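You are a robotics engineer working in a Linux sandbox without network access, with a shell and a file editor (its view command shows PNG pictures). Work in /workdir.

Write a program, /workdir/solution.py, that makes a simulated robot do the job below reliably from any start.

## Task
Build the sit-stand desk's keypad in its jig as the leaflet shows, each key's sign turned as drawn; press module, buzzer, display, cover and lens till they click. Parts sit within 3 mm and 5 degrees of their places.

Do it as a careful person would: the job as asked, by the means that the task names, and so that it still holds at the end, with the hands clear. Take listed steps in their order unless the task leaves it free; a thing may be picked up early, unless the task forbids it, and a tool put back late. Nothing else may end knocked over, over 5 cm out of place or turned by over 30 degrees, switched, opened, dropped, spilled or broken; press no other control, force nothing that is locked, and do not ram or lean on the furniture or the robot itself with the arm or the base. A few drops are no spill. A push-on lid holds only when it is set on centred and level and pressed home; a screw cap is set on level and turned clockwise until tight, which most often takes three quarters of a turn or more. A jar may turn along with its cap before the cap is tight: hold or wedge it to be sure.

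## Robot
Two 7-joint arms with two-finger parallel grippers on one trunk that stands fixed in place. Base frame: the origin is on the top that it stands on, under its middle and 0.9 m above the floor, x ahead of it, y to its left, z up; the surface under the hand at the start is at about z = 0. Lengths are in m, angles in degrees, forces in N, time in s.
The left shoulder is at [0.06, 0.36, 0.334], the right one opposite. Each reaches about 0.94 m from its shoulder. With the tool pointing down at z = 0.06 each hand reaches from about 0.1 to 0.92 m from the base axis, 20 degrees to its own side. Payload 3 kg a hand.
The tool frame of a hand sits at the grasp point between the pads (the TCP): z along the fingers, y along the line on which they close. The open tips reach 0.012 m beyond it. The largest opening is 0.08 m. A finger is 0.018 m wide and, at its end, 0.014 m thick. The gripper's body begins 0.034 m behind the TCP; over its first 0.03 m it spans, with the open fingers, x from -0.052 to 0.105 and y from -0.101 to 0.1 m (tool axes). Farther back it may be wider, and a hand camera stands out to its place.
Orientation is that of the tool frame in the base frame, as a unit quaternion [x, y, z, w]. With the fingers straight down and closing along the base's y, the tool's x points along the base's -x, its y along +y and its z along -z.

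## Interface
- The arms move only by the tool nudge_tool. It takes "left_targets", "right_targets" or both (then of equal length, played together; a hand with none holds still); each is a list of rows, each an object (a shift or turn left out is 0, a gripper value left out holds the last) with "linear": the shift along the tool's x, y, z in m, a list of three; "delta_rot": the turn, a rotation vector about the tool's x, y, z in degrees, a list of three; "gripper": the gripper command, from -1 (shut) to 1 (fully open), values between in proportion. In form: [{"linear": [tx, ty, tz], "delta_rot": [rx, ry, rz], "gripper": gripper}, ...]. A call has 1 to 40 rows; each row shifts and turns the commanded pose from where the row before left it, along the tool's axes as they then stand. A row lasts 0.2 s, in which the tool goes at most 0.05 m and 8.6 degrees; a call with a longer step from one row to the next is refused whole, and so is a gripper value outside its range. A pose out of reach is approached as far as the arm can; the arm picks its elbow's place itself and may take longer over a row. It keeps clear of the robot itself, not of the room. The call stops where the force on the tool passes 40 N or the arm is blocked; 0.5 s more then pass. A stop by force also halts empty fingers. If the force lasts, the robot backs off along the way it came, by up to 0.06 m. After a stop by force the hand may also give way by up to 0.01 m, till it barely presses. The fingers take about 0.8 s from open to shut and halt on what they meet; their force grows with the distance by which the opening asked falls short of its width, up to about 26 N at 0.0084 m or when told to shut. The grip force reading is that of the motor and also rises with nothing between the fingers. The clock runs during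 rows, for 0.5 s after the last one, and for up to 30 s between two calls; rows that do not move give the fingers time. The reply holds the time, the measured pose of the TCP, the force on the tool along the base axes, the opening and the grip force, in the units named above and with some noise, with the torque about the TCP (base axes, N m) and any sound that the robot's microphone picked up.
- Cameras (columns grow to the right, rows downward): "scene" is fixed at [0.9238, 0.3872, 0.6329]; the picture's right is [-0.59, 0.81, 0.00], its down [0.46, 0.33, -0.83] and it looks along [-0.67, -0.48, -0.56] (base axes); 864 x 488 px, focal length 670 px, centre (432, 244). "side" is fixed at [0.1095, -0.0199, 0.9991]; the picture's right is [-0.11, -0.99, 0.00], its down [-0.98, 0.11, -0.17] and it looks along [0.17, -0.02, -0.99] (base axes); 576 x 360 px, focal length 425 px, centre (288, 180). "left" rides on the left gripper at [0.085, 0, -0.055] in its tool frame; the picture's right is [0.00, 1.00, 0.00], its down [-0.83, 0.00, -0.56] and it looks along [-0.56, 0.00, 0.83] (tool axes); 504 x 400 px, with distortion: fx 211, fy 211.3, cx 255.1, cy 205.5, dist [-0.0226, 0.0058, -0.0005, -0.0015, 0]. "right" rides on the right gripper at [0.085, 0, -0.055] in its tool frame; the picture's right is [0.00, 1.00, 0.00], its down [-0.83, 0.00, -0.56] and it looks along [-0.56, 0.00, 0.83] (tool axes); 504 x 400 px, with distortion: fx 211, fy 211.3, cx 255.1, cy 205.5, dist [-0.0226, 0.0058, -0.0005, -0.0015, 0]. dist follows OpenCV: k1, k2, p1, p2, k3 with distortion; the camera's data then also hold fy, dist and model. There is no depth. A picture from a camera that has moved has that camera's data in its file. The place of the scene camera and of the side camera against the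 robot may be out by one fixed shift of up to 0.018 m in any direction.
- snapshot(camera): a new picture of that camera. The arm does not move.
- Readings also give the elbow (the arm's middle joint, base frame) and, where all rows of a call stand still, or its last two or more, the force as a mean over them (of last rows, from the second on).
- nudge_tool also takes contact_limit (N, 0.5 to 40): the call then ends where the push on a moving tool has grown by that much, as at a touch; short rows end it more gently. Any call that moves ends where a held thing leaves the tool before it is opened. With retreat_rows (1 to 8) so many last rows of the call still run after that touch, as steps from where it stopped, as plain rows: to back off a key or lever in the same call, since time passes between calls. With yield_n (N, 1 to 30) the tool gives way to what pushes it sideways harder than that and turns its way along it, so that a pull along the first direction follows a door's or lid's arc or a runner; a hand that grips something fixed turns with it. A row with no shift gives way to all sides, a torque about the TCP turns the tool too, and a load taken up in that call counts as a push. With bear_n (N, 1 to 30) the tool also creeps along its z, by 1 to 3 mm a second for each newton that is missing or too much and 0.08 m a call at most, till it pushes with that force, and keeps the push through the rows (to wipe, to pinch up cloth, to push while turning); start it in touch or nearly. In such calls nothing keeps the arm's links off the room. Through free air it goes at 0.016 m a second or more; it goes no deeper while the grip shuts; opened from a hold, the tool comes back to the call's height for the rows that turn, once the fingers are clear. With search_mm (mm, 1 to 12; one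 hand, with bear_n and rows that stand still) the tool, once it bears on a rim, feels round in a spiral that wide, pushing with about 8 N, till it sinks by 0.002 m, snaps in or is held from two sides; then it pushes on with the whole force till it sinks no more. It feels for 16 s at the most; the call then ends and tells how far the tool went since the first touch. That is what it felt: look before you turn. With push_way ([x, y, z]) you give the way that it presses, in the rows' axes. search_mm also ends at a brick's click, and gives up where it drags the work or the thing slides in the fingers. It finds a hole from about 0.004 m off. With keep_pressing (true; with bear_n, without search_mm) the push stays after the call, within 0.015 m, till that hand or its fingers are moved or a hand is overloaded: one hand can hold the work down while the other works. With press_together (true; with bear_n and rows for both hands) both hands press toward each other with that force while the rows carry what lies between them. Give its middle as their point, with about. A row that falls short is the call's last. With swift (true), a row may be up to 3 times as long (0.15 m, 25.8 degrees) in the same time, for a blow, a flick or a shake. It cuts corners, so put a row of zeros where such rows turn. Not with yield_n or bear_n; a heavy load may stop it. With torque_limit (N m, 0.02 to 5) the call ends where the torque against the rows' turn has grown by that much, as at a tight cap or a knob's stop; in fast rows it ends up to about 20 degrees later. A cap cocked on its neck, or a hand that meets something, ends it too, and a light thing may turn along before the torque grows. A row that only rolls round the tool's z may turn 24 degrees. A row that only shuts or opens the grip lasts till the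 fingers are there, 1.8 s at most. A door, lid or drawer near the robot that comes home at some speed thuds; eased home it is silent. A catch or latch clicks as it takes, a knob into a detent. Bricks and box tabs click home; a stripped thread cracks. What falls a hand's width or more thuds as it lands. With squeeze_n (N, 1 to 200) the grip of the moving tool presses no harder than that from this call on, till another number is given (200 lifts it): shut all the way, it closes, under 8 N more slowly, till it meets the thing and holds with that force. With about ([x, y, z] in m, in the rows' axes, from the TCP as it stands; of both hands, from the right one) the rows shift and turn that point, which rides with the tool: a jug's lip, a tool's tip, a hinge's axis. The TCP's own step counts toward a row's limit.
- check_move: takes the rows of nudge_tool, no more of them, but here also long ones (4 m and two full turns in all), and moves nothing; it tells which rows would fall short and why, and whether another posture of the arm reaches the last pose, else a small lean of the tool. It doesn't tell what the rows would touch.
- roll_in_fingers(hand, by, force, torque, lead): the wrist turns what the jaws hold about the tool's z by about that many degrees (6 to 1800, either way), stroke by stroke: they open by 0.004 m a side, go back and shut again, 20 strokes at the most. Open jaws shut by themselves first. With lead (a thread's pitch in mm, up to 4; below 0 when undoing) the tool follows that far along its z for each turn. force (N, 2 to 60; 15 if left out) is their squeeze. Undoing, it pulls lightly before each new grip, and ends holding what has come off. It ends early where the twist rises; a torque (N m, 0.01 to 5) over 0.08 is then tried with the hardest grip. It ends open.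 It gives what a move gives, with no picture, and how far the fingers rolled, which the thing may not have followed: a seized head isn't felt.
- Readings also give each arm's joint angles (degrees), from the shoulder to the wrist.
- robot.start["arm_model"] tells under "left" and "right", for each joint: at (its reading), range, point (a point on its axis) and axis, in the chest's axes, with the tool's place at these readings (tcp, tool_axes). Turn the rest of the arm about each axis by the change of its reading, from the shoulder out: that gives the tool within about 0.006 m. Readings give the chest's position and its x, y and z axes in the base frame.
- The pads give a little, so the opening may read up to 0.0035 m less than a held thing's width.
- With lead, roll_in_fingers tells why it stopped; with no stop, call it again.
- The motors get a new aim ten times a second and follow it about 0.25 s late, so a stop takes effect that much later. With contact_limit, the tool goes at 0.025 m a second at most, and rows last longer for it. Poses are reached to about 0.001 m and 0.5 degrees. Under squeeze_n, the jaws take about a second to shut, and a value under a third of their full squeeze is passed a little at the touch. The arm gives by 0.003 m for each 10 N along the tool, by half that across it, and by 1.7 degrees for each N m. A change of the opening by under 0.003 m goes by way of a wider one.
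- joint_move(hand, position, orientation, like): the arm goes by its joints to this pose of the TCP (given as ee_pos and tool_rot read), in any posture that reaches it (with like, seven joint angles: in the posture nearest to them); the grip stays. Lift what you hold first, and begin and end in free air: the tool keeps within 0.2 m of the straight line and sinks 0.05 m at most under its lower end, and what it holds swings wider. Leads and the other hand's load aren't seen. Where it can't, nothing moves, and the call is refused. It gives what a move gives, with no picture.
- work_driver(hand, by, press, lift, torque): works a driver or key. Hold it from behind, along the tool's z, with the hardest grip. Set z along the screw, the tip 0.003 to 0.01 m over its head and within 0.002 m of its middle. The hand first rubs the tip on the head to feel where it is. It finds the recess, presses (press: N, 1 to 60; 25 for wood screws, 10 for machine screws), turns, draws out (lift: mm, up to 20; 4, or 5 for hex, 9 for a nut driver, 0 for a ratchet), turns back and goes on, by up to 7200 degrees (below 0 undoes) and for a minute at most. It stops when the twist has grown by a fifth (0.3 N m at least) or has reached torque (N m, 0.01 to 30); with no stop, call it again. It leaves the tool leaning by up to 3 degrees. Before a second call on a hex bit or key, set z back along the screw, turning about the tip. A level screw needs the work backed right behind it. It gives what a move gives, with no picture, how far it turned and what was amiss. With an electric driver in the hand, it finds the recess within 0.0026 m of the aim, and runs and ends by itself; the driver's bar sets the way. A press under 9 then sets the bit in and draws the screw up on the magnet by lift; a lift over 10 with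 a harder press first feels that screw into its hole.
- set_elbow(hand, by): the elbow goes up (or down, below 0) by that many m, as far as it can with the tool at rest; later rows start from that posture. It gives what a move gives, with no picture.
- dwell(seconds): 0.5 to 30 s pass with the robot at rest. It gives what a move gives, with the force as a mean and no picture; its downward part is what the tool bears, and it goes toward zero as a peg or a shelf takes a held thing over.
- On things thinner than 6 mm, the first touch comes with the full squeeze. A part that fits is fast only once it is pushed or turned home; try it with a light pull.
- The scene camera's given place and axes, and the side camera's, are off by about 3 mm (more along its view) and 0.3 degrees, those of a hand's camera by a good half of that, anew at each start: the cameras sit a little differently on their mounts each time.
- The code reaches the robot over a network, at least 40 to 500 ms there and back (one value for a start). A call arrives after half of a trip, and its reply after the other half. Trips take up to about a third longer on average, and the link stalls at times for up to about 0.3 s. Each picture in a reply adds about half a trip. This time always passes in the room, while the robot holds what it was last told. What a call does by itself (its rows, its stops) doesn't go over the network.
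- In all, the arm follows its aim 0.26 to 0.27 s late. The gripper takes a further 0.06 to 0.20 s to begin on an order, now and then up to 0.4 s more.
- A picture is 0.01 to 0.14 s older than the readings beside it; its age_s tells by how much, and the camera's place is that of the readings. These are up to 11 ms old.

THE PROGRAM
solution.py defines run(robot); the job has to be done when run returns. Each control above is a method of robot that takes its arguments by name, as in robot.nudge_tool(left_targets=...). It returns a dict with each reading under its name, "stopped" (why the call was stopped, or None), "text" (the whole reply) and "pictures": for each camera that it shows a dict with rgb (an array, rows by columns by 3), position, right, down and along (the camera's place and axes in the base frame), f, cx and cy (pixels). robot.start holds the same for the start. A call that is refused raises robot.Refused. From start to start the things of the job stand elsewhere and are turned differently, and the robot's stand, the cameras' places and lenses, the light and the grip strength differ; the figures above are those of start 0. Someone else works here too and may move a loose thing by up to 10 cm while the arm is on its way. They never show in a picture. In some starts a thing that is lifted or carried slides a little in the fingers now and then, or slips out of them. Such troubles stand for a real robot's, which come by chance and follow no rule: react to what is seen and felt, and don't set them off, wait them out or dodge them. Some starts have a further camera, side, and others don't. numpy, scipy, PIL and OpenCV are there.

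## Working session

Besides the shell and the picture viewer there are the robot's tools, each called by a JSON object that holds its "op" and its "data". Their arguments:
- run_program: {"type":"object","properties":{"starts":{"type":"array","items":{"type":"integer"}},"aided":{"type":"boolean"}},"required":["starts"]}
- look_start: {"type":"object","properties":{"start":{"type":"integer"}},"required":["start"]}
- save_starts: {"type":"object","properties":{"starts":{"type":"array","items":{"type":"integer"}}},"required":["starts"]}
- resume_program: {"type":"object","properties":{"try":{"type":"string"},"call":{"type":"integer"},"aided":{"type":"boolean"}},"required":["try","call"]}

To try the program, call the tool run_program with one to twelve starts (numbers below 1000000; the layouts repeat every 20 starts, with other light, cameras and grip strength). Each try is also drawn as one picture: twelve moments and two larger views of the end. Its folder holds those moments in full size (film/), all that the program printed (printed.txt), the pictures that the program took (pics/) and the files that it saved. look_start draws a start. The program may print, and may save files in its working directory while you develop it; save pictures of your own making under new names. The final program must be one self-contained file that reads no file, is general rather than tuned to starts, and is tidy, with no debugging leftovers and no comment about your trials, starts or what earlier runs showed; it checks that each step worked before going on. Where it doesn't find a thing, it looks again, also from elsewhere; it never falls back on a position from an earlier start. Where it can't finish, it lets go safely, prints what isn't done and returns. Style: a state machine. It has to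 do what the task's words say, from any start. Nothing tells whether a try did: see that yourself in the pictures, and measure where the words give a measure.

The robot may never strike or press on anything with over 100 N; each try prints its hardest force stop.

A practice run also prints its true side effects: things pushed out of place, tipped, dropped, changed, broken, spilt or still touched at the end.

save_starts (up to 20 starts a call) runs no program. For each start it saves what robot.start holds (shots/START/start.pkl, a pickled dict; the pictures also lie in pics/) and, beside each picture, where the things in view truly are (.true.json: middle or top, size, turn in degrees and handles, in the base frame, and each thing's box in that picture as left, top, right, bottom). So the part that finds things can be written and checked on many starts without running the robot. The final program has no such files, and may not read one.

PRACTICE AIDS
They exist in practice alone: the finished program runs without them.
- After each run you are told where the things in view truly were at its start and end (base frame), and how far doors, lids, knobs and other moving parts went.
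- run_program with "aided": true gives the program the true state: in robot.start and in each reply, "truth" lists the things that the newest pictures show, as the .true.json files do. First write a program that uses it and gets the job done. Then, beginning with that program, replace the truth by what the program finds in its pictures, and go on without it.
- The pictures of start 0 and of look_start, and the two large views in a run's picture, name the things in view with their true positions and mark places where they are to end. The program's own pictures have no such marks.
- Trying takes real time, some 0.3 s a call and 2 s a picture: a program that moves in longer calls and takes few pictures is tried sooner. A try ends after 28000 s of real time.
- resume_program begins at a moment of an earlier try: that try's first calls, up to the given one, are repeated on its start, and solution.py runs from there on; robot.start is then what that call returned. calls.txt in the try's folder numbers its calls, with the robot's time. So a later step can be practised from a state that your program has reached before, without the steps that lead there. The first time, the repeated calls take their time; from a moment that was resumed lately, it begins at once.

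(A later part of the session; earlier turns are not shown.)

{"op": "run_program", "data": {"starts": [56,44,45,50,51,53,54,57,58,42,67,76], "aided": true}}

```text
start 56: the program ran to its end; ended at 810 s after 798 calls; force stops 0; side effects: none; picture: runs/028_start56/film.png
truly, at the start (base frame, m): circuit board middle [0.38, 0.135, 0.019], turned -90.0 degrees; key dome middle [0.312, 0.203, 0.013], turned -121.0 degrees; key dome middle [0.438, 0.029, 0.008], turned -86.0 degrees; key dome middle [0.307, 0.115, 0.013], turned -153.0 degrees; key dome middle [0.203, 0.268, 0.013], turned 81.0 degrees; key frame middle [0.29, -0.048, 0.013], turned 114.0 degrees; arrow keycap middle [0.291, -0.207, 0.016], turned -172.0 degrees; arrow keycap middle [0.304, -0.325, 0.013], turned 30.0 degrees; sit keycap middle [0.332, -0.268, 0.016], turned 74.0 degrees; stand keycap middle [0.247, -0.287, 0.016], turned 11.0 degrees; radio module middle [0.183, 0.172, 0.013], turned -99.0 degrees; buzzer middle [0.164, 0.279, 0.013], turned 176.0 degrees; height display middle [0.311, 0.304, 0.013], turned 172.0 degrees; keypad cover middle [0.38, -0.135, 0.015], turned -90.0 degrees; display lens middle [0.29, -0.262, 0.019], turned -90.0 degrees; spray bottle trigger middle [0.664, 0.302, 0.225], turned to -0.0 degrees (shut 0.0, open 20.0)
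truly, at the end (base frame, m): circuit board middle [0.201, -0.001, 0.017], turned -90.0 degrees; key dome middle [0.201, -0.014, 0.021], turned -122.0 degrees; key dome middle [0.201, -0.047, 0.021], turned 6.0 degrees; key dome middle [0.201, 0.021, 0.021], turned 132.0 degrees; key dome middle [0.201, -0.081, 0.021], turned 66.0 degrees; key frame middle [0.201, -0.03, 0.021], turned 89.0 degrees; arrow keycap middle [0.201, 0.021, 0.03], turned -90.0 degrees; arrow keycap middle [0.201, -0.013, 0.03], turned 90.0 degrees; sit keycap middle [0.201, -0.047, 0.03], turned -91.0 degrees; stand keycap middle [0.2, -0.081, 0.03], turned -90.0 degrees; radio module middle [0.186, 0.088, 0.021], turned -90.0 degrees; buzzer middle [0.186, 0.056, 0.021], turned 114.0 degrees; height display middle [0.211, 0.067, 0.021], turned -90.0 degrees; keypad cover middle [0.2, -0.001, 0.023], turned -90.0 degrees; display lens middle [0.211, 0.067, 0.031], turned -90.0 degrees; sponge middle [0.38, 0.46, 0.016]
truly, parts that move: spray bottle trigger turns from 0 (shut) to 20 (open) degrees: -0 at the start, -0 to -0 on the way, -0 at the end
The keypad is built.

start 44: the program ran to its end; ended at 1339 s after 891 calls; force stops 0; side effects: none; picture: runs/028_start44/film.png
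truly, at the start (base frame, m): circuit board middle [0.43, 0.185, 0.019], turned -90.0 degrees; key dome middle [0.485, 0.055, 0.005], turned 66.0 degrees; key dome middle [0.328, 0.373, 0.008], turned 175.0 degrees; key dome middle [0.311, 0.316, 0.013], turned 12.0 degrees; key dome middle [0.199, 0.191, 0.013], turned 62.0 degrees; key frame middle [0.339, 0.051, 0.013], turned 113.0 degrees; arrow keycap middle [0.277, -0.365, 0.008], turned -51.0 degrees; arrow keycap middle [0.358, -0.072, 0.016], turned -56.0 degrees; sit keycap middle [0.332, -0.144, 0.016], turned -178.0 degrees; stand keycap middle [0.27, -0.274, 0.013], turned -121.0 degrees; radio module middle [0.309, 0.175, 0.013], turned -16.0 degrees; buzzer middle [0.494, 0.127, 0.005], turned -168.0 degrees; height display middle [0.372, 0.369, 0.011], turned -94.0 degrees; keypad cover middle [0.443, -0.096, 0.015], turned 89.0 degrees; display lens middle [0.34, -0.212, 0.019], turned -90.0 degrees; spray bottle trigger middle [0.742, 0.386, 0.225], turned to -0.0 degrees (shut 0.0, open 20.0)
truly, at the end (base frame, m): circuit board middle [0.25, 0.05, 0.017], turned -90.0 degrees; key dome middle [0.251, 0.073, 0.021], turned -24.0 degrees; key dome middle [0.25, -0.03, 0.021], turned -154.0 degrees; key dome middle [0.25, 0.004, 0.021], turned 13.0 degrees; key dome middle [0.25, 0.039, 0.021], turned 93.0 degrees; key frame middle [0.251, 0.022, 0.021], turned 90.0 degrees; arrow keycap middle [0.25, 0.039, 0.03], turned 90.0 degrees; arrow keycap middle [0.25, 0.073, 0.03], turned -90.0 degrees; sit keycap middle [0.251, 0.005, 0.03], turned -90.0 degrees; stand keycap middle [0.251, -0.029, 0.03], turned -90.0 degrees; radio module middle [0.236, 0.139, 0.021], turned -89.0 degrees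; height display middle [0.26, 0.118, 0.021], turned 90.0 degrees; keypad cover middle [0.251, 0.05, 0.023], turned -90.0 degrees; display lens middle [0.261, 0.118, 0.031], turned -90.0 degrees; sponge middle [0.43, 0.51, 0.016]; blue microfibre cloth middle [0.609, -0.45, 0.009]
truly, parts that move: spray bottle trigger turns from 0 (shut) to 20 (open) degrees: -0 at the start, -0 to -0 on the way, -0 at the end
buzzer: the fingers met something on the way down
buzzer: the fingers met something on the way down
buzzer: the fingers met something on the way down
The keypad is built.

start 45: the program ran to its end; ended at 1063 s after 825 calls; force stops 0; side effects: none; picture: runs/028_start45/film.png
truly, at the start (base frame, m): circuit board middle [0.43, 0.185, 0.019], turned -90.0 degrees; key dome middle [0.204, 0.194, 0.013], turned 24.0 degrees; key dome middle [0.389, 0.358, 0.013], turned 143.0 degrees; key dome middle [0.334, 0.373, 0.008], turned 176.0 degrees; key dome middle [0.487, 0.233, 0.005], turned -4.0 degrees; key frame middle [0.342, 0.106, 0.013], turned -72.0 degrees; arrow keycap middle [0.344, -0.034, 0.016], turned -127.0 degrees; arrow keycap middle [0.276, -0.185, 0.016], turned 10.0 degrees; sit keycap middle [0.222, -0.269, 0.014], turned 72.0 degrees; stand keycap middle [0.305, -0.308, 0.008], turned -161.0 degrees; radio module middle [0.488, 0.201, 0.005], turned 59.0 degrees; buzzer middle [0.34, 0.24, 0.013], turned 48.0 degrees; height display middle [0.4, 0.315, 0.013], turned -175.0 degrees; keypad cover middle [0.44, -0.148, 0.015], turned -100.0 degrees; display lens middle [0.34, -0.212, 0.019], turned -90.0 degrees; spray bottle trigger middle [0.703, 0.368, 0.225], turned to -0.0 degrees (shut 0.0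, open 20.0)
truly, at the end (base frame, m): circuit board middle [0.251, 0.05, 0.017], turned -90.0 degrees; key dome middle [0.25, 0.004, 0.021], turned 54.0 degrees; key dome middle [0.251, 0.038, 0.021], turned 143.0 degrees; key dome middle [0.25, -0.03, 0.021], turned 78.0 degrees; key dome middle [0.25, 0.072, 0.021], turned -97.0 degrees; key frame middle [0.25, 0.022, 0.021], turned -90.0 degrees; arrow keycap middle [0.25, 0.072, 0.03], turned -90.0 degrees; arrow keycap middle [0.25, 0.038, 0.03], turned 90.0 degrees; sit keycap middle [0.25, 0.005, 0.03], turned -90.0 degrees; stand keycap middle [0.251, -0.029, 0.03], turned -90.0 degrees; radio module middle [0.237, 0.139, 0.021], turned -91.0 degrees; height display middle [0.261, 0.118, 0.021], turned 90.0 degrees; keypad cover middle [0.251, 0.05, 0.023], turned -90.0 degrees; display lens middle [0.26, 0.118, 0.031], turned -90.0 degrees; sponge middle [0.43, 0.51, 0.016]; blue microfibre cloth middle [0.609, -0.45, 0.009]
truly, parts that move: spray bottle trigger turns from 0 (shut) to 20 (open) degrees: -0 at the start, -0 to -0 on the way, -0 at the end
radio module: it has slid in the fingers
key dome: stopped in row 13 (left hand): the held thing left the tool; the commanded pose is now the measured 
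The keypad is built.

start 50: the program ran to its end; ended at 847 s after 454 calls; force stops 0; side effects: none; picture: runs/028_start50/film.png
truly, at the start (base frame, m): circuit board middle [0.38, 0.235, 0.019], turned -90.0 degrees; key dome middle [0.434, 0.077, 0.005], turned 59.0 degrees; key dome middle [0.358, 0.379, 0.013], turned -106.0 degrees; key dome middle [0.27, 0.033, 0.013], turned -2.0 degrees; key dome middle [0.326, 0.267, 0.013], turned -58.0 degrees; key frame middle [0.29, 0.135, 0.013], turned -90.0 degrees; arrow keycap middle [0.225, -0.174, 0.016], turned 89.0 degrees; arrow keycap middle [0.273, -0.265, 0.008], turned 151.0 degrees; sit keycap middle [0.212, -0.22, 0.013], turned 99.0 degrees; stand keycap middle [0.264, -0.085, 0.016], turned -15.0 degrees; radio module middle [0.182, 0.342, 0.013], turned 139.0 degrees; buzzer middle [0.157, 0.397, 0.013], turned 131.0 degrees; height display middle [0.167, 0.246, 0.013], turned 105.0 degrees; keypad cover middle [0.388, -0.169, 0.015], turned -75.0 degrees; display lens middle [0.29, -0.162, 0.019], turned -90.0 degrees; spray bottle trigger middle [0.617, 0.383, 0.225], turned to -0.0 degrees (shut 0.0, open 20.0)
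truly, at the end (base frame, m): circuit board middle [0.2, 0.1, 0.017], turned -90.0 degrees; key dome middle [0.434, 0.077, 0.005], turned 59.0 degrees; key dome middle [0.358, 0.379, 0.013], turned -106.0 degrees; key dome middle [0.27, 0.033, 0.013], turned -2.0 degrees; key dome middle [0.326, 0.267, 0.013], turned -58.0 degrees; key frame middle [0.29, 0.135, 0.013], turned -90.0 degrees; arrow keycap middle [0.225, -0.174, 0.016], turned 89.0 degrees; arrow keycap middle [0.273, -0.265, 0.008], turned 151.0 degrees; sit keycap middle [0.212, -0.221, 0.013], turned 99.0 degrees; stand keycap middle [0.264, -0.085, 0.016], turned -15.0 degrees; radio module middle [0.185, 0.189, 0.021], turned 90.0 degrees; buzzer middle [0.124, 0.389, 0.005], turned 80.0 degrees; height display middle [0.371, 0.041, 0.013], turned -59.0 degrees; keypad cover middle [0.388, -0.169, 0.015], turned -75.0 degrees; display lens middle [0.29, -0.162, 0.019], turned -90.0 degrees; sponge middle [0.38, 0.56, 0.016]
truly, parts that move: spray bottle trigger turns from 0 (shut) to 20 (open) degrees: -0 at the start, -0 to -0 on the way, -0 at the end
buzzer: the fingers did not close on it
buzzer: there is no way to take it
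buzzer: there is no way to take it
buzzer: there is no way to take it
buzzer: there is no way to take it
Not done: buzzer, display, key dome, key dome, key dome, key dome, key frame, arrow key, arrow key, sit key, s

start 51: the program ran to its end; ended at 1282 s after 986 calls; force stops 0; side effects: none; picture: runs/028_start51/film.png
truly, at the start (base frame, m): circuit board middle [0.43, 0.085, 0.019], turned -90.0 degrees; key dome middle [0.222, 0.204, 0.013], turned 178.0 degrees; key dome middle [0.343, -0.106, 0.013], turned -127.0 degrees; key dome middle [0.406, -0.051, 0.013], turned 105.0 degrees; key dome middle [0.359, 0.122, 0.013], turned -64.0 degrees; key frame middle [0.34, -0.015, 0.013], turned -90.0 degrees; arrow keycap middle [0.293, -0.321, 0.016], turned 91.0 degrees; arrow keycap middle [0.188, -0.312, 0.014], turned -19.0 degrees; sit keycap middle [0.414, -0.32, 0.016], turned -157.0 degrees; stand keycap middle [0.301, -0.226, 0.016], turned -166.0 degrees; radio module middle [0.229, 0.239, 0.013], turned 162.0 degrees; buzzer middle [0.306, 0.146, 0.013], turned -77.0 degrees; height display middle [0.22, 0.329, 0.005], turned -18.0 degrees; keypad cover middle [0.43, -0.185, 0.015], turned -90.0 degrees; display lens middle [0.34, -0.312, 0.019], turned -90.0 degrees; spray bottle trigger middle [0.684, 0.307, 0.225], turned to -0.0 degrees (shut 0.0, open 20.0)
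truly, at the end (base frame, m): circuit board middle [0.25, -0.051, 0.017], turned -90.0 degrees; key dome middle [0.25, -0.131, 0.021], turned 176.0 degrees; key dome middle [0.249, -0.063, 0.021], turned -127.0 degrees; key dome middle [0.25, -0.097, 0.021], turned -63.0 degrees; key frame middle [0.249, -0.08, 0.021], turned -90.0 degrees; arrow keycap middle [0.25, -0.029, 0.03], turned -91.0 degrees; arrow keycap middle [0.249, -0.063, 0.03], turned 90.0 degrees; sit keycap middle [0.249, -0.097, 0.03], turned -90.0 degrees; stand keycap middle [0.249, -0.131, 0.03], turned -90.0 degrees; radio module middle [0.235, 0.038, 0.021], turned 90.0 degrees; height display middle [0.259, 0.017, 0.021], turned -90.0 degrees; keypad cover middle [0.25, -0.051, 0.023], turned -91.0 degrees; display lens middle [0.26, 0.017, 0.031], turned -91.0 degrees; sponge middle [0.43, 0.41, 0.016]; blue microfibre cloth middle [0.609, -0.55, 0.009]; yellow terry cloth middle [0.321, 0.919, -0.047]
truly, parts that move: spray bottle trigger turns from 0 (shut) to 20 (open) degrees: -0 at the start, -0 to -0 on the way, -0 at the end
The keypad is built.

start 53: the program ran to its end; ended at 836 s after 557 calls; force stops 0; side effects: none; picture: runs/028_start53/film.png
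truly, at the start (base frame, m): circuit board middle [0.38, 0.285, 0.019], turned -90.0 degrees; key dome middle [0.122, 0.063, 0.005], turned -59.0 degrees; key dome middle [0.17, 0.444, 0.013], turned 48.0 degrees; key dome middle [0.12, 0.113, 0.005], turned -105.0 degrees; key dome middle [0.182, 0.351, 0.013], turned -90.0 degrees; key frame middle [0.29, 0.185, 0.013], turned -90.0 degrees; arrow keycap middle [0.375, 0.156, 0.016], turned -84.0 degrees; arrow keycap middle [0.244, -0.129, 0.016], turned 54.0 degrees; sit keycap middle [0.206, 0.004, 0.016], turned 116.0 degrees; stand keycap middle [0.191, -0.096, 0.016], turned -15.0 degrees; radio module middle [0.156, 0.299, 0.013], turned -146.0 degrees; buzzer middle [0.225, 0.354, 0.013], turned -75.0 degrees; height display middle [0.301, 0.453, 0.013], turned 128.0 degrees; keypad cover middle [0.38, 0.015, 0.015], turned -90.0 degrees; display lens middle [0.29, -0.112, 0.019], turned -90.0 degrees; keypad leaflet middle [0.583, 0.145, 0.133], turned -101.0 degrees
truly, at the end (base frame, m): circuit board middle [0.199, 0.151, 0.017], turned -90.0 degrees; key dome middle [0.122, 0.063, 0.005], turned -59.0 degrees; key dome middle [0.17, 0.444, 0.013], turned 48.0 degrees; key dome middle [0.12, 0.113, 0.005], turned -105.0 degrees; key dome middle [0.28, -0.021, 0.013], turned 0.0 degrees; key frame middle [0.29, 0.185, 0.013], turned -90.0 degrees; arrow keycap middle [0.375, 0.156, 0.016], turned -84.0 degrees; arrow keycap middle [0.244, -0.129, 0.016], turned 54.0 degrees; sit keycap middle [0.206, 0.004, 0.016], turned 116.0 degrees; stand keycap middle [0.191, -0.096, 0.016], turned -15.0 degrees; radio module middle [0.294, 0.04, 0.013], turned 150.0 degrees; buzzer middle [0.225, 0.354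, 0.013], turned -75.0 degrees; height display middle [0.301, 0.453, 0.013], turned 128.0 degrees; keypad cover middle [0.38, 0.015, 0.015], turned -90.0 degrees; display lens middle [0.29, -0.112, 0.019], turned -90.0 degrees; sponge middle [0.38, 0.61, 0.016]
truly, parts that move: spray bottle trigger turns from 0 (shut) to 20 (open) degrees: -0 at the start, -0 to -0 on the way, -0 at the end
radio module: there is no way to take it
Not done: radio module, buzzer, display, key dome, key dome, key dome, key dome, key frame, arrow key, arrow k

start 54: the program ran to its end; ended at 1119 s after 785 calls; force stops 0; side effects: none; picture: runs/028_start54/film.png
truly, at the start (base frame, m): circuit board middle [0.43, 0.185, 0.019], turned -90.0 degrees; key dome middle [0.258, 0.354, 0.013], turned -173.0 degrees; key dome middle [0.32, 0.267, 0.013], turned -135.0 degrees; key dome middle [0.318, 0.33, 0.013], turned -74.0 degrees; key dome middle [0.183, 0.196, 0.008], turned 86.0 degrees; key frame middle [0.34, 0.085, 0.013], turned -90.0 degrees; arrow keycap middle [0.311, -0.096, 0.016], turned -90.0 degrees; arrow keycap middle [0.204, -0.226, 0.016], turned -164.0 degrees; sit keycap middle [0.433, -0.22, 0.016], turned 8.0 degrees; stand keycap middle [0.335, -0.298, 0.008], turned -53.0 degrees; radio module middle [0.421, 0.336, 0.013], turned 165.0 degrees; buzzer middle [0.217, 0.293, 0.013], turned -19.0 degrees; height display middle [0.3, 0.417, 0.005], turned -21.0 degrees; keypad cover middle [0.43, -0.085, 0.015], turned -90.0 degrees; display lens middle [0.34, -0.212, 0.019], turned -90.0 degrees; spray bottle trigger middle [0.67, 0.356, 0.225], turned to -0.0 degrees (shut 0.0, open 20.0)
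truly, at the end (base frame, m): circuit board middle [0.25, 0.05, 0.017], turned -90.0 degrees; key dome middle [0.251, 0.004, 0.021], turned 150.0 degrees; key dome middle [0.249, 0.072, 0.021], turned -89.0 degrees; key dome middle [0.25, 0.038, 0.021], turned -78.0 degrees; key dome middle [0.25, -0.03, 0.021], turned 132.0 degrees; key frame middle [0.25, 0.022, 0.021], turned -89.0 degrees; arrow keycap middle [0.249, 0.073, 0.03], turned -89.0 degrees; arrow keycap middle [0.249, 0.039, 0.03], turned 91.0 degrees; sit keycap middle [0.25, 0.005, 0.03], turned -89.0 degrees; stand keycap middle [0.251, -0.029, 0.03], turned -89.0 degrees; radio module middle [0.235, 0.139, 0.021], turned 90.0 degrees; height display middle [0.26, 0.118, 0.021], turned 91.0 degrees; keypad cover middle [0.25, 0.05, 0.023], turned -89.0 degrees; display lens middle [0.258, 0.119, 0.031], turned -89.0 degrees; sponge middle [0.43, 0.51, 0.016]; blue microfibre cloth middle [0.609, -0.45, 0.009]
truly, parts that move: spray bottle trigger turns from 0 (shut) to 20 (open) degrees: -0 at the start, -0 to -0 on the way, -0 at the end
The keypad is built.

start 57: the program ran to its end; ended at 1229 s after 948 calls; force stops 0; side effects: none; picture: runs/028_start57/film.png
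truly, at the start (base frame, m): circuit board middle [0.43, 0.085, 0.019], turned -90.0 degrees; key dome middle [0.183, 0.011, 0.008], turned -94.0 degrees; key dome middle [0.176, -0.112, 0.005], turned 49.0 degrees; key dome middle [0.195, 0.287, 0.005], turned 136.0 degrees; key dome middle [0.393, 0.258, 0.013], turned -63.0 degrees; key frame middle [0.34, -0.015, 0.013], turned -90.0 degrees; arrow keycap middle [0.305, -0.241, 0.016], turned 60.0 degrees; arrow keycap middle [0.21, -0.296, 0.016], turned -23.0 degrees; sit keycap middle [0.202, -0.347, 0.016], turned 16.0 degrees; stand keycap middle [0.219, -0.227, 0.016], turned -123.0 degrees; radio module middle [0.485, -0.025, 0.005], turned -85.0 degrees; buzzer middle [0.201, 0.05, 0.013], turned -83.0 degrees; height display middle [0.205, 0.159, 0.013], turned -58.0 degrees; keypad cover middle [0.43, -0.185, 0.015], turned -90.0 degrees; display lens middle [0.34, -0.312, 0.019], turned -90.0 degrees; spray bottle trigger middle [0.667, 0.262, 0.225], turned to -0.0 degrees (shut 0.0, open 20.0)
truly, at the end (base frame, m): circuit board middle [0.25, -0.051, 0.017], turned -90.0 degrees; key frame middle [0.25, -0.08, 0.021], turned -90.0 degrees; arrow keycap middle [0.25, -0.029, 0.03], turned -90.0 degrees; arrow keycap middle [0.25, -0.063, 0.03], turned 90.0 degrees; sit keycap middle [0.25, -0.097, 0.03], turned -90.0 degrees; stand keycap middle [0.25, -0.131, 0.03], turned -90.0 degrees; height display middle [0.26, 0.017, 0.021], turned 89.0 degrees; keypad cover middle [0.25, -0.05, 0.023], turned -90.0 degrees; display lens middle [0.261, 0.017, 0.031], turned -90.0 degrees; sponge middle [0.43, 0.41, 0.016]; blue microfibre cloth middle [0.609, -0.55, 0.009]; yellow terry cloth middle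 [0.321, 0.919, -0.047]
truly, parts that move: spray bottle trigger turns from 0 (shut) to 20 (open) degrees: -0 at the start, -0 to -0 on the way, -0 at the end
Preparing: the jig cannot be measured
The keypad is built.

start 58: the program ran to its end; ended at 896 s after 804 calls; force stops 0; side effects: none; picture: runs/028_start58/film.png
truly, at the start (base frame, m): circuit board middle [0.43, 0.185, 0.019], turned -90.0 degrees; key dome middle [0.256, 0.261, 0.013], turned -126.0 degrees; key dome middle [0.345, 0.369, 0.008], turned 0.0 degrees; key dome middle [0.483, 0.195, 0.005], turned -166.0 degrees; key dome middle [0.381, 0.189, 0.013], turned -159.0 degrees; key frame middle [0.34, 0.085, 0.013], turned -90.0 degrees; arrow keycap middle [0.305, -0.093, 0.016], turned -63.0 degrees; arrow keycap middle [0.359, -0.15, 0.016], turned -92.0 degrees; sit keycap middle [0.281, -0.192, 0.016], turned -34.0 degrees; stand keycap middle [0.22, -0.162, 0.016], turned -108.0 degrees; radio module middle [0.202, 0.31, 0.013], turned 69.0 degrees; buzzer middle [0.252, 0.347, 0.013], turned -79.0 degrees; height display middle [0.315, 0.239, 0.013], turned 16.0 degrees; keypad cover middle [0.442, -0.056, 0.015], turned 80.0 degrees; display lens middle [0.34, -0.212, 0.019], turned -90.0 degrees; spray bottle trigger middle [0.709, 0.37, 0.225], turned to -0.0 degrees (shut 0.0, open 20.0)
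truly, at the end (base frame, m): circuit board middle [0.25, 0.05, 0.017], turned -90.0 degrees; key dome middle [0.25, 0.038, 0.021], turned -126.0 degrees; key dome middle [0.25, 0.073, 0.021], turned 125.0 degrees; key frame middle [0.25, 0.021, 0.021], turned -90.0 degrees; arrow keycap middle [0.25, 0.072, 0.03], turned -90.0 degrees; arrow keycap middle [0.25, 0.038, 0.03], turned 90.0 degrees; sit keycap middle [0.25, 0.004, 0.03], turned -90.0 degrees; stand keycap middle [0.25, -0.03, 0.03], turned -90.0 degrees; radio module middle [0.236, 0.139, 0.021], turned 90.0 degrees; height display middle [0.261, 0.118, 0.021], turned 90.0 degrees; keypad cover middle [0.25, 0.05, 0.023], turned -90.0 degrees; display lens middle [0.26, 0.118, 0.031], turned -90.0 degrees; sponge middle [0.427, 0.513, 0.016]; blue microfibre cloth middle [0.609, -0.45, 0.009]
truly, parts that move: spray bottle trigger turns from 0 (shut) to 20 (open) degrees: -0 at the start, -0 to -0 on the way, -0 at the end
The keypad is built.

start 42: the program ran to its end; ended at 963 s after 975 calls; force stops 0; side effects: none; picture: runs/028_start42/film.png
truly, at the start (base frame, m): circuit board middle [0.38, 0.235, 0.019], turned -90.0 degrees; key dome middle [0.333, 0.448, 0.005], turned 134.0 degrees; key dome middle [0.45, 0.312, 0.005], turned -81.0 degrees; key dome middle [0.149, 0.058, 0.013], turned -95.0 degrees; key dome middle [0.224, 0.349, 0.013], turned -51.0 degrees; key frame middle [0.312, 0.146, 0.013], turned -88.0 degrees; arrow keycap middle [0.433, 0.092, 0.014], turned -77.0 degrees; arrow keycap middle [0.203, -0.136, 0.016], turned -179.0 degrees; sit keycap middle [0.244, -0.158, 0.016], turned 94.0 degrees; stand keycap middle [0.302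, -0.054, 0.016], turned -180.0 degrees; radio module middle [0.271, 0.401, 0.013], turned 32.0 degrees; buzzer middle [0.292, 0.285, 0.013], turned 61.0 degrees; height display middle [0.313, 0.337, 0.013], turned 129.0 degrees; keypad cover middle [0.376, -0.137, 0.015], turned -82.0 degrees; display lens middle [0.29, -0.162, 0.019], turned -90.0 degrees; keypad leaflet middle [0.57, 0.054, 0.133], turned -92.0 degrees
truly, at the end (base frame, m): circuit board middle [0.2, 0.1, 0.017], turned -90.0 degrees; key dome middle [0.2, 0.02, 0.021], turned 7.0 degrees; key dome middle [0.2, 0.122, 0.021], turned 174.0 degrees; key dome middle [0.2, 0.054, 0.021], turned -154.0 degrees; key frame middle [0.2, 0.071, 0.021], turned -90.0 degrees; arrow keycap middle [0.2, 0.088, 0.03], turned 90.0 degrees; arrow keycap middle [0.2, 0.122, 0.03], turned -90.0 degrees; sit keycap middle [0.2, 0.054, 0.03], turned -90.0 degrees; stand keycap middle [0.201, 0.02, 0.03], turned -90.0 degrees; radio module middle [0.186, 0.189, 0.021], turned 91.0 degrees; buzzer middle [0.186, 0.157, 0.021], turned -30.0 degrees; height display middle [0.21, 0.168, 0.021], turned -90.0 degrees; keypad cover middle [0.2, 0.101, 0.023], turned -90.0 degrees; display lens middle [0.21, 0.169, 0.031], turned -90.0 degrees; sponge middle [0.38, 0.56, 0.016]; blue microfibre cloth middle [0.559, -0.4, 0.009]
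truly, parts that move: spray bottle trigger turns from 0 (shut) to 20 (open) degrees: -0 at the start, -0 to -0 on the way, -0 at the end
The keypad is built.

start 67: the program ran to its end; ended at 962 s after 775 calls; force stops 0; side effects: none; picture: runs/028_start67/film.png
truly, at the start (base frame, m): circuit board middle [0.43, 0.185, 0.019], turned -90.0 degrees; key dome middle [0.3, 0.326, 0.013], turned -1.0 degrees; key dome middle [0.23, 0.3, 0.013], turned 38.0 degrees; key dome middle [0.335, -0.039, 0.013], turned -34.0 degrees; key dome middle [0.186, 0.233, 0.008], turned 90.0 degrees; key frame middle [0.354, 0.171, 0.013], turned -90.0 degrees; arrow keycap middle [0.252, -0.313, 0.008], turned 136.0 degrees; arrow keycap middle [0.216, -0.266, 0.015], turned 161.0 degrees; sit keycap middle [0.26, -0.195, 0.016], turned 103.0 degrees; stand keycap middle [0.365, -0.123, 0.016], turned -40.0 degrees; radio module middle [0.267, 0.351, 0.013], turned 152.0 degrees; buzzer middle [0.355, 0.293, 0.013], turned 45.0 degrees; height display middle [0.339, 0.378, 0.009], turned 19.0 degrees; keypad cover middle [0.43, -0.085, 0.015], turned -90.0 degrees; display lens middle [0.34, -0.212, 0.019], turned -90.0 degrees; spray bottle trigger middle [0.707, 0.34, 0.225], turned to -0.0 degrees (shut 0.0, open 20.0)
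truly, at the end (base frame, m): circuit board middle [0.25, 0.05, 0.017], turned -90.0 degrees; key dome middle [0.25, 0.038, 0.021], turned 29.0 degrees; key dome middle [0.25, 0.005, 0.021], turned 8.0 degrees; key dome middle [0.25, 0.073, 0.021], turned 10.0 degrees; key dome middle [0.249, -0.03, 0.021], turned 169.0 degrees; key frame middle [0.25, 0.022, 0.021], turned -90.0 degrees; arrow keycap middle [0.25, 0.073, 0.03], turned -90.0 degrees; arrow keycap middle [0.25, 0.039, 0.03], turned 90.0 degrees; sit keycap middle [0.25, 0.005, 0.03], turned -90.0 degrees; stand keycap middle [0.249, -0.029, 0.03], turned -90.0 degrees; radio module middle [0.236, 0.139, 0.021], turned 90.0 degrees; buzzer middle [0.236, 0.107, 0.021], turned 46.0 degrees; height display middle [0.26, 0.118, 0.021], turned -89.0 degrees; keypad cover middle [0.25, 0.05, 0.023], turned -90.0 degrees; display lens middle [0.26, 0.118, 0.031], turned -91.0 degrees; blue microfibre cloth middle [0.609, -0.45, 0.009]
truly, parts that move: spray bottle trigger turns from 0 (shut) to 20 (open) degrees: -0 at the start, -0 to -0 on the way, -0 at the end
key dome: the fingers met something on the way down
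The keypad is built.

start 76: the program ran to its end; ended at 956 s after 820 calls; force stops 0; side effects: none; picture: runs/028_start76/film.png
truly, at the start (base frame, m): circuit board middle [0.38, 0.135, 0.019], turned -90.0 degrees; key dome middle [0.312, 0.203, 0.013], turned -121.0 degrees; key dome middle [0.438, 0.029, 0.008], turned -86.0 degrees; key dome middle [0.307, 0.115, 0.013], turned -153.0 degrees; key dome middle [0.203, 0.268, 0.013], turned 81.0 degrees; key frame middle [0.29, -0.048, 0.013], turned 114.0 degrees; arrow keycap middle [0.291, -0.207, 0.016], turned -172.0 degrees; arrow keycap middle [0.304, -0.325, 0.013], turned 30.0 degrees; sit keycap middle [0.332, -0.268, 0.016], turned 74.0 degrees; stand keycap middle [0.247, -0.287, 0.016], turned 11.0 degrees; radio module middle [0.183, 0.172, 0.013], turned -99.0 degrees; buzzer middle [0.164, 0.279, 0.013], turned 176.0 degrees; height display middle [0.311, 0.304, 0.013], turned 172.0 degrees; keypad cover middle [0.38, -0.135, 0.015], turned -90.0 degrees; display lens middle [0.29, -0.262, 0.019], turned -90.0 degrees; spray bottle trigger middle [0.664, 0.302, 0.225], turned to -0.0 degrees (shut 0.0, open 20.0)
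truly, at the end (base frame, m): circuit board middle [0.2, -0.001, 0.017], turned -90.0 degrees; key dome middle [0.201, -0.013, 0.021], turned -121.0 degrees; key dome middle [0.2, -0.081, 0.021], turned -42.0 degrees; key dome middle [0.201, 0.021, 0.021], turned 132.0 degrees; key dome middle [0.2, -0.047, 0.021], turned 52.0 degrees; key frame middle [0.201, -0.03, 0.021], turned 90.0 degrees; arrow keycap middle [0.201, -0.013, 0.03], turned 90.0 degrees; arrow keycap middle [0.201, 0.021, 0.03], turned -90.0 degrees; sit keycap middle [0.201, -0.046, 0.03], turned -90.0 degrees; stand keycap middle [0.201, -0.081, 0.03], turned -90.0 degrees; radio module middle [0.186, 0.088, 0.021], turned -90.0 degrees; buzzer middle [0.186, 0.056, 0.021], turned 116.0 degrees; height display middle [0.21, 0.067, 0.021], turned -90.0 degrees; keypad cover middle [0.2, -0.001, 0.023], turned -91.0 degrees; display lens middle [0.211, 0.067, 0.031], turned -90.0 degrees; sponge middle [0.38, 0.46, 0.016]
truly, parts that move: spray bottle trigger turns from 0 (shut) to 20 (open) degrees: -0 at the start, -0 to -0 on the way, -0 at the end
The right arm keeps its posture: it found no way there; nothing moved
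The keypad is built.
```

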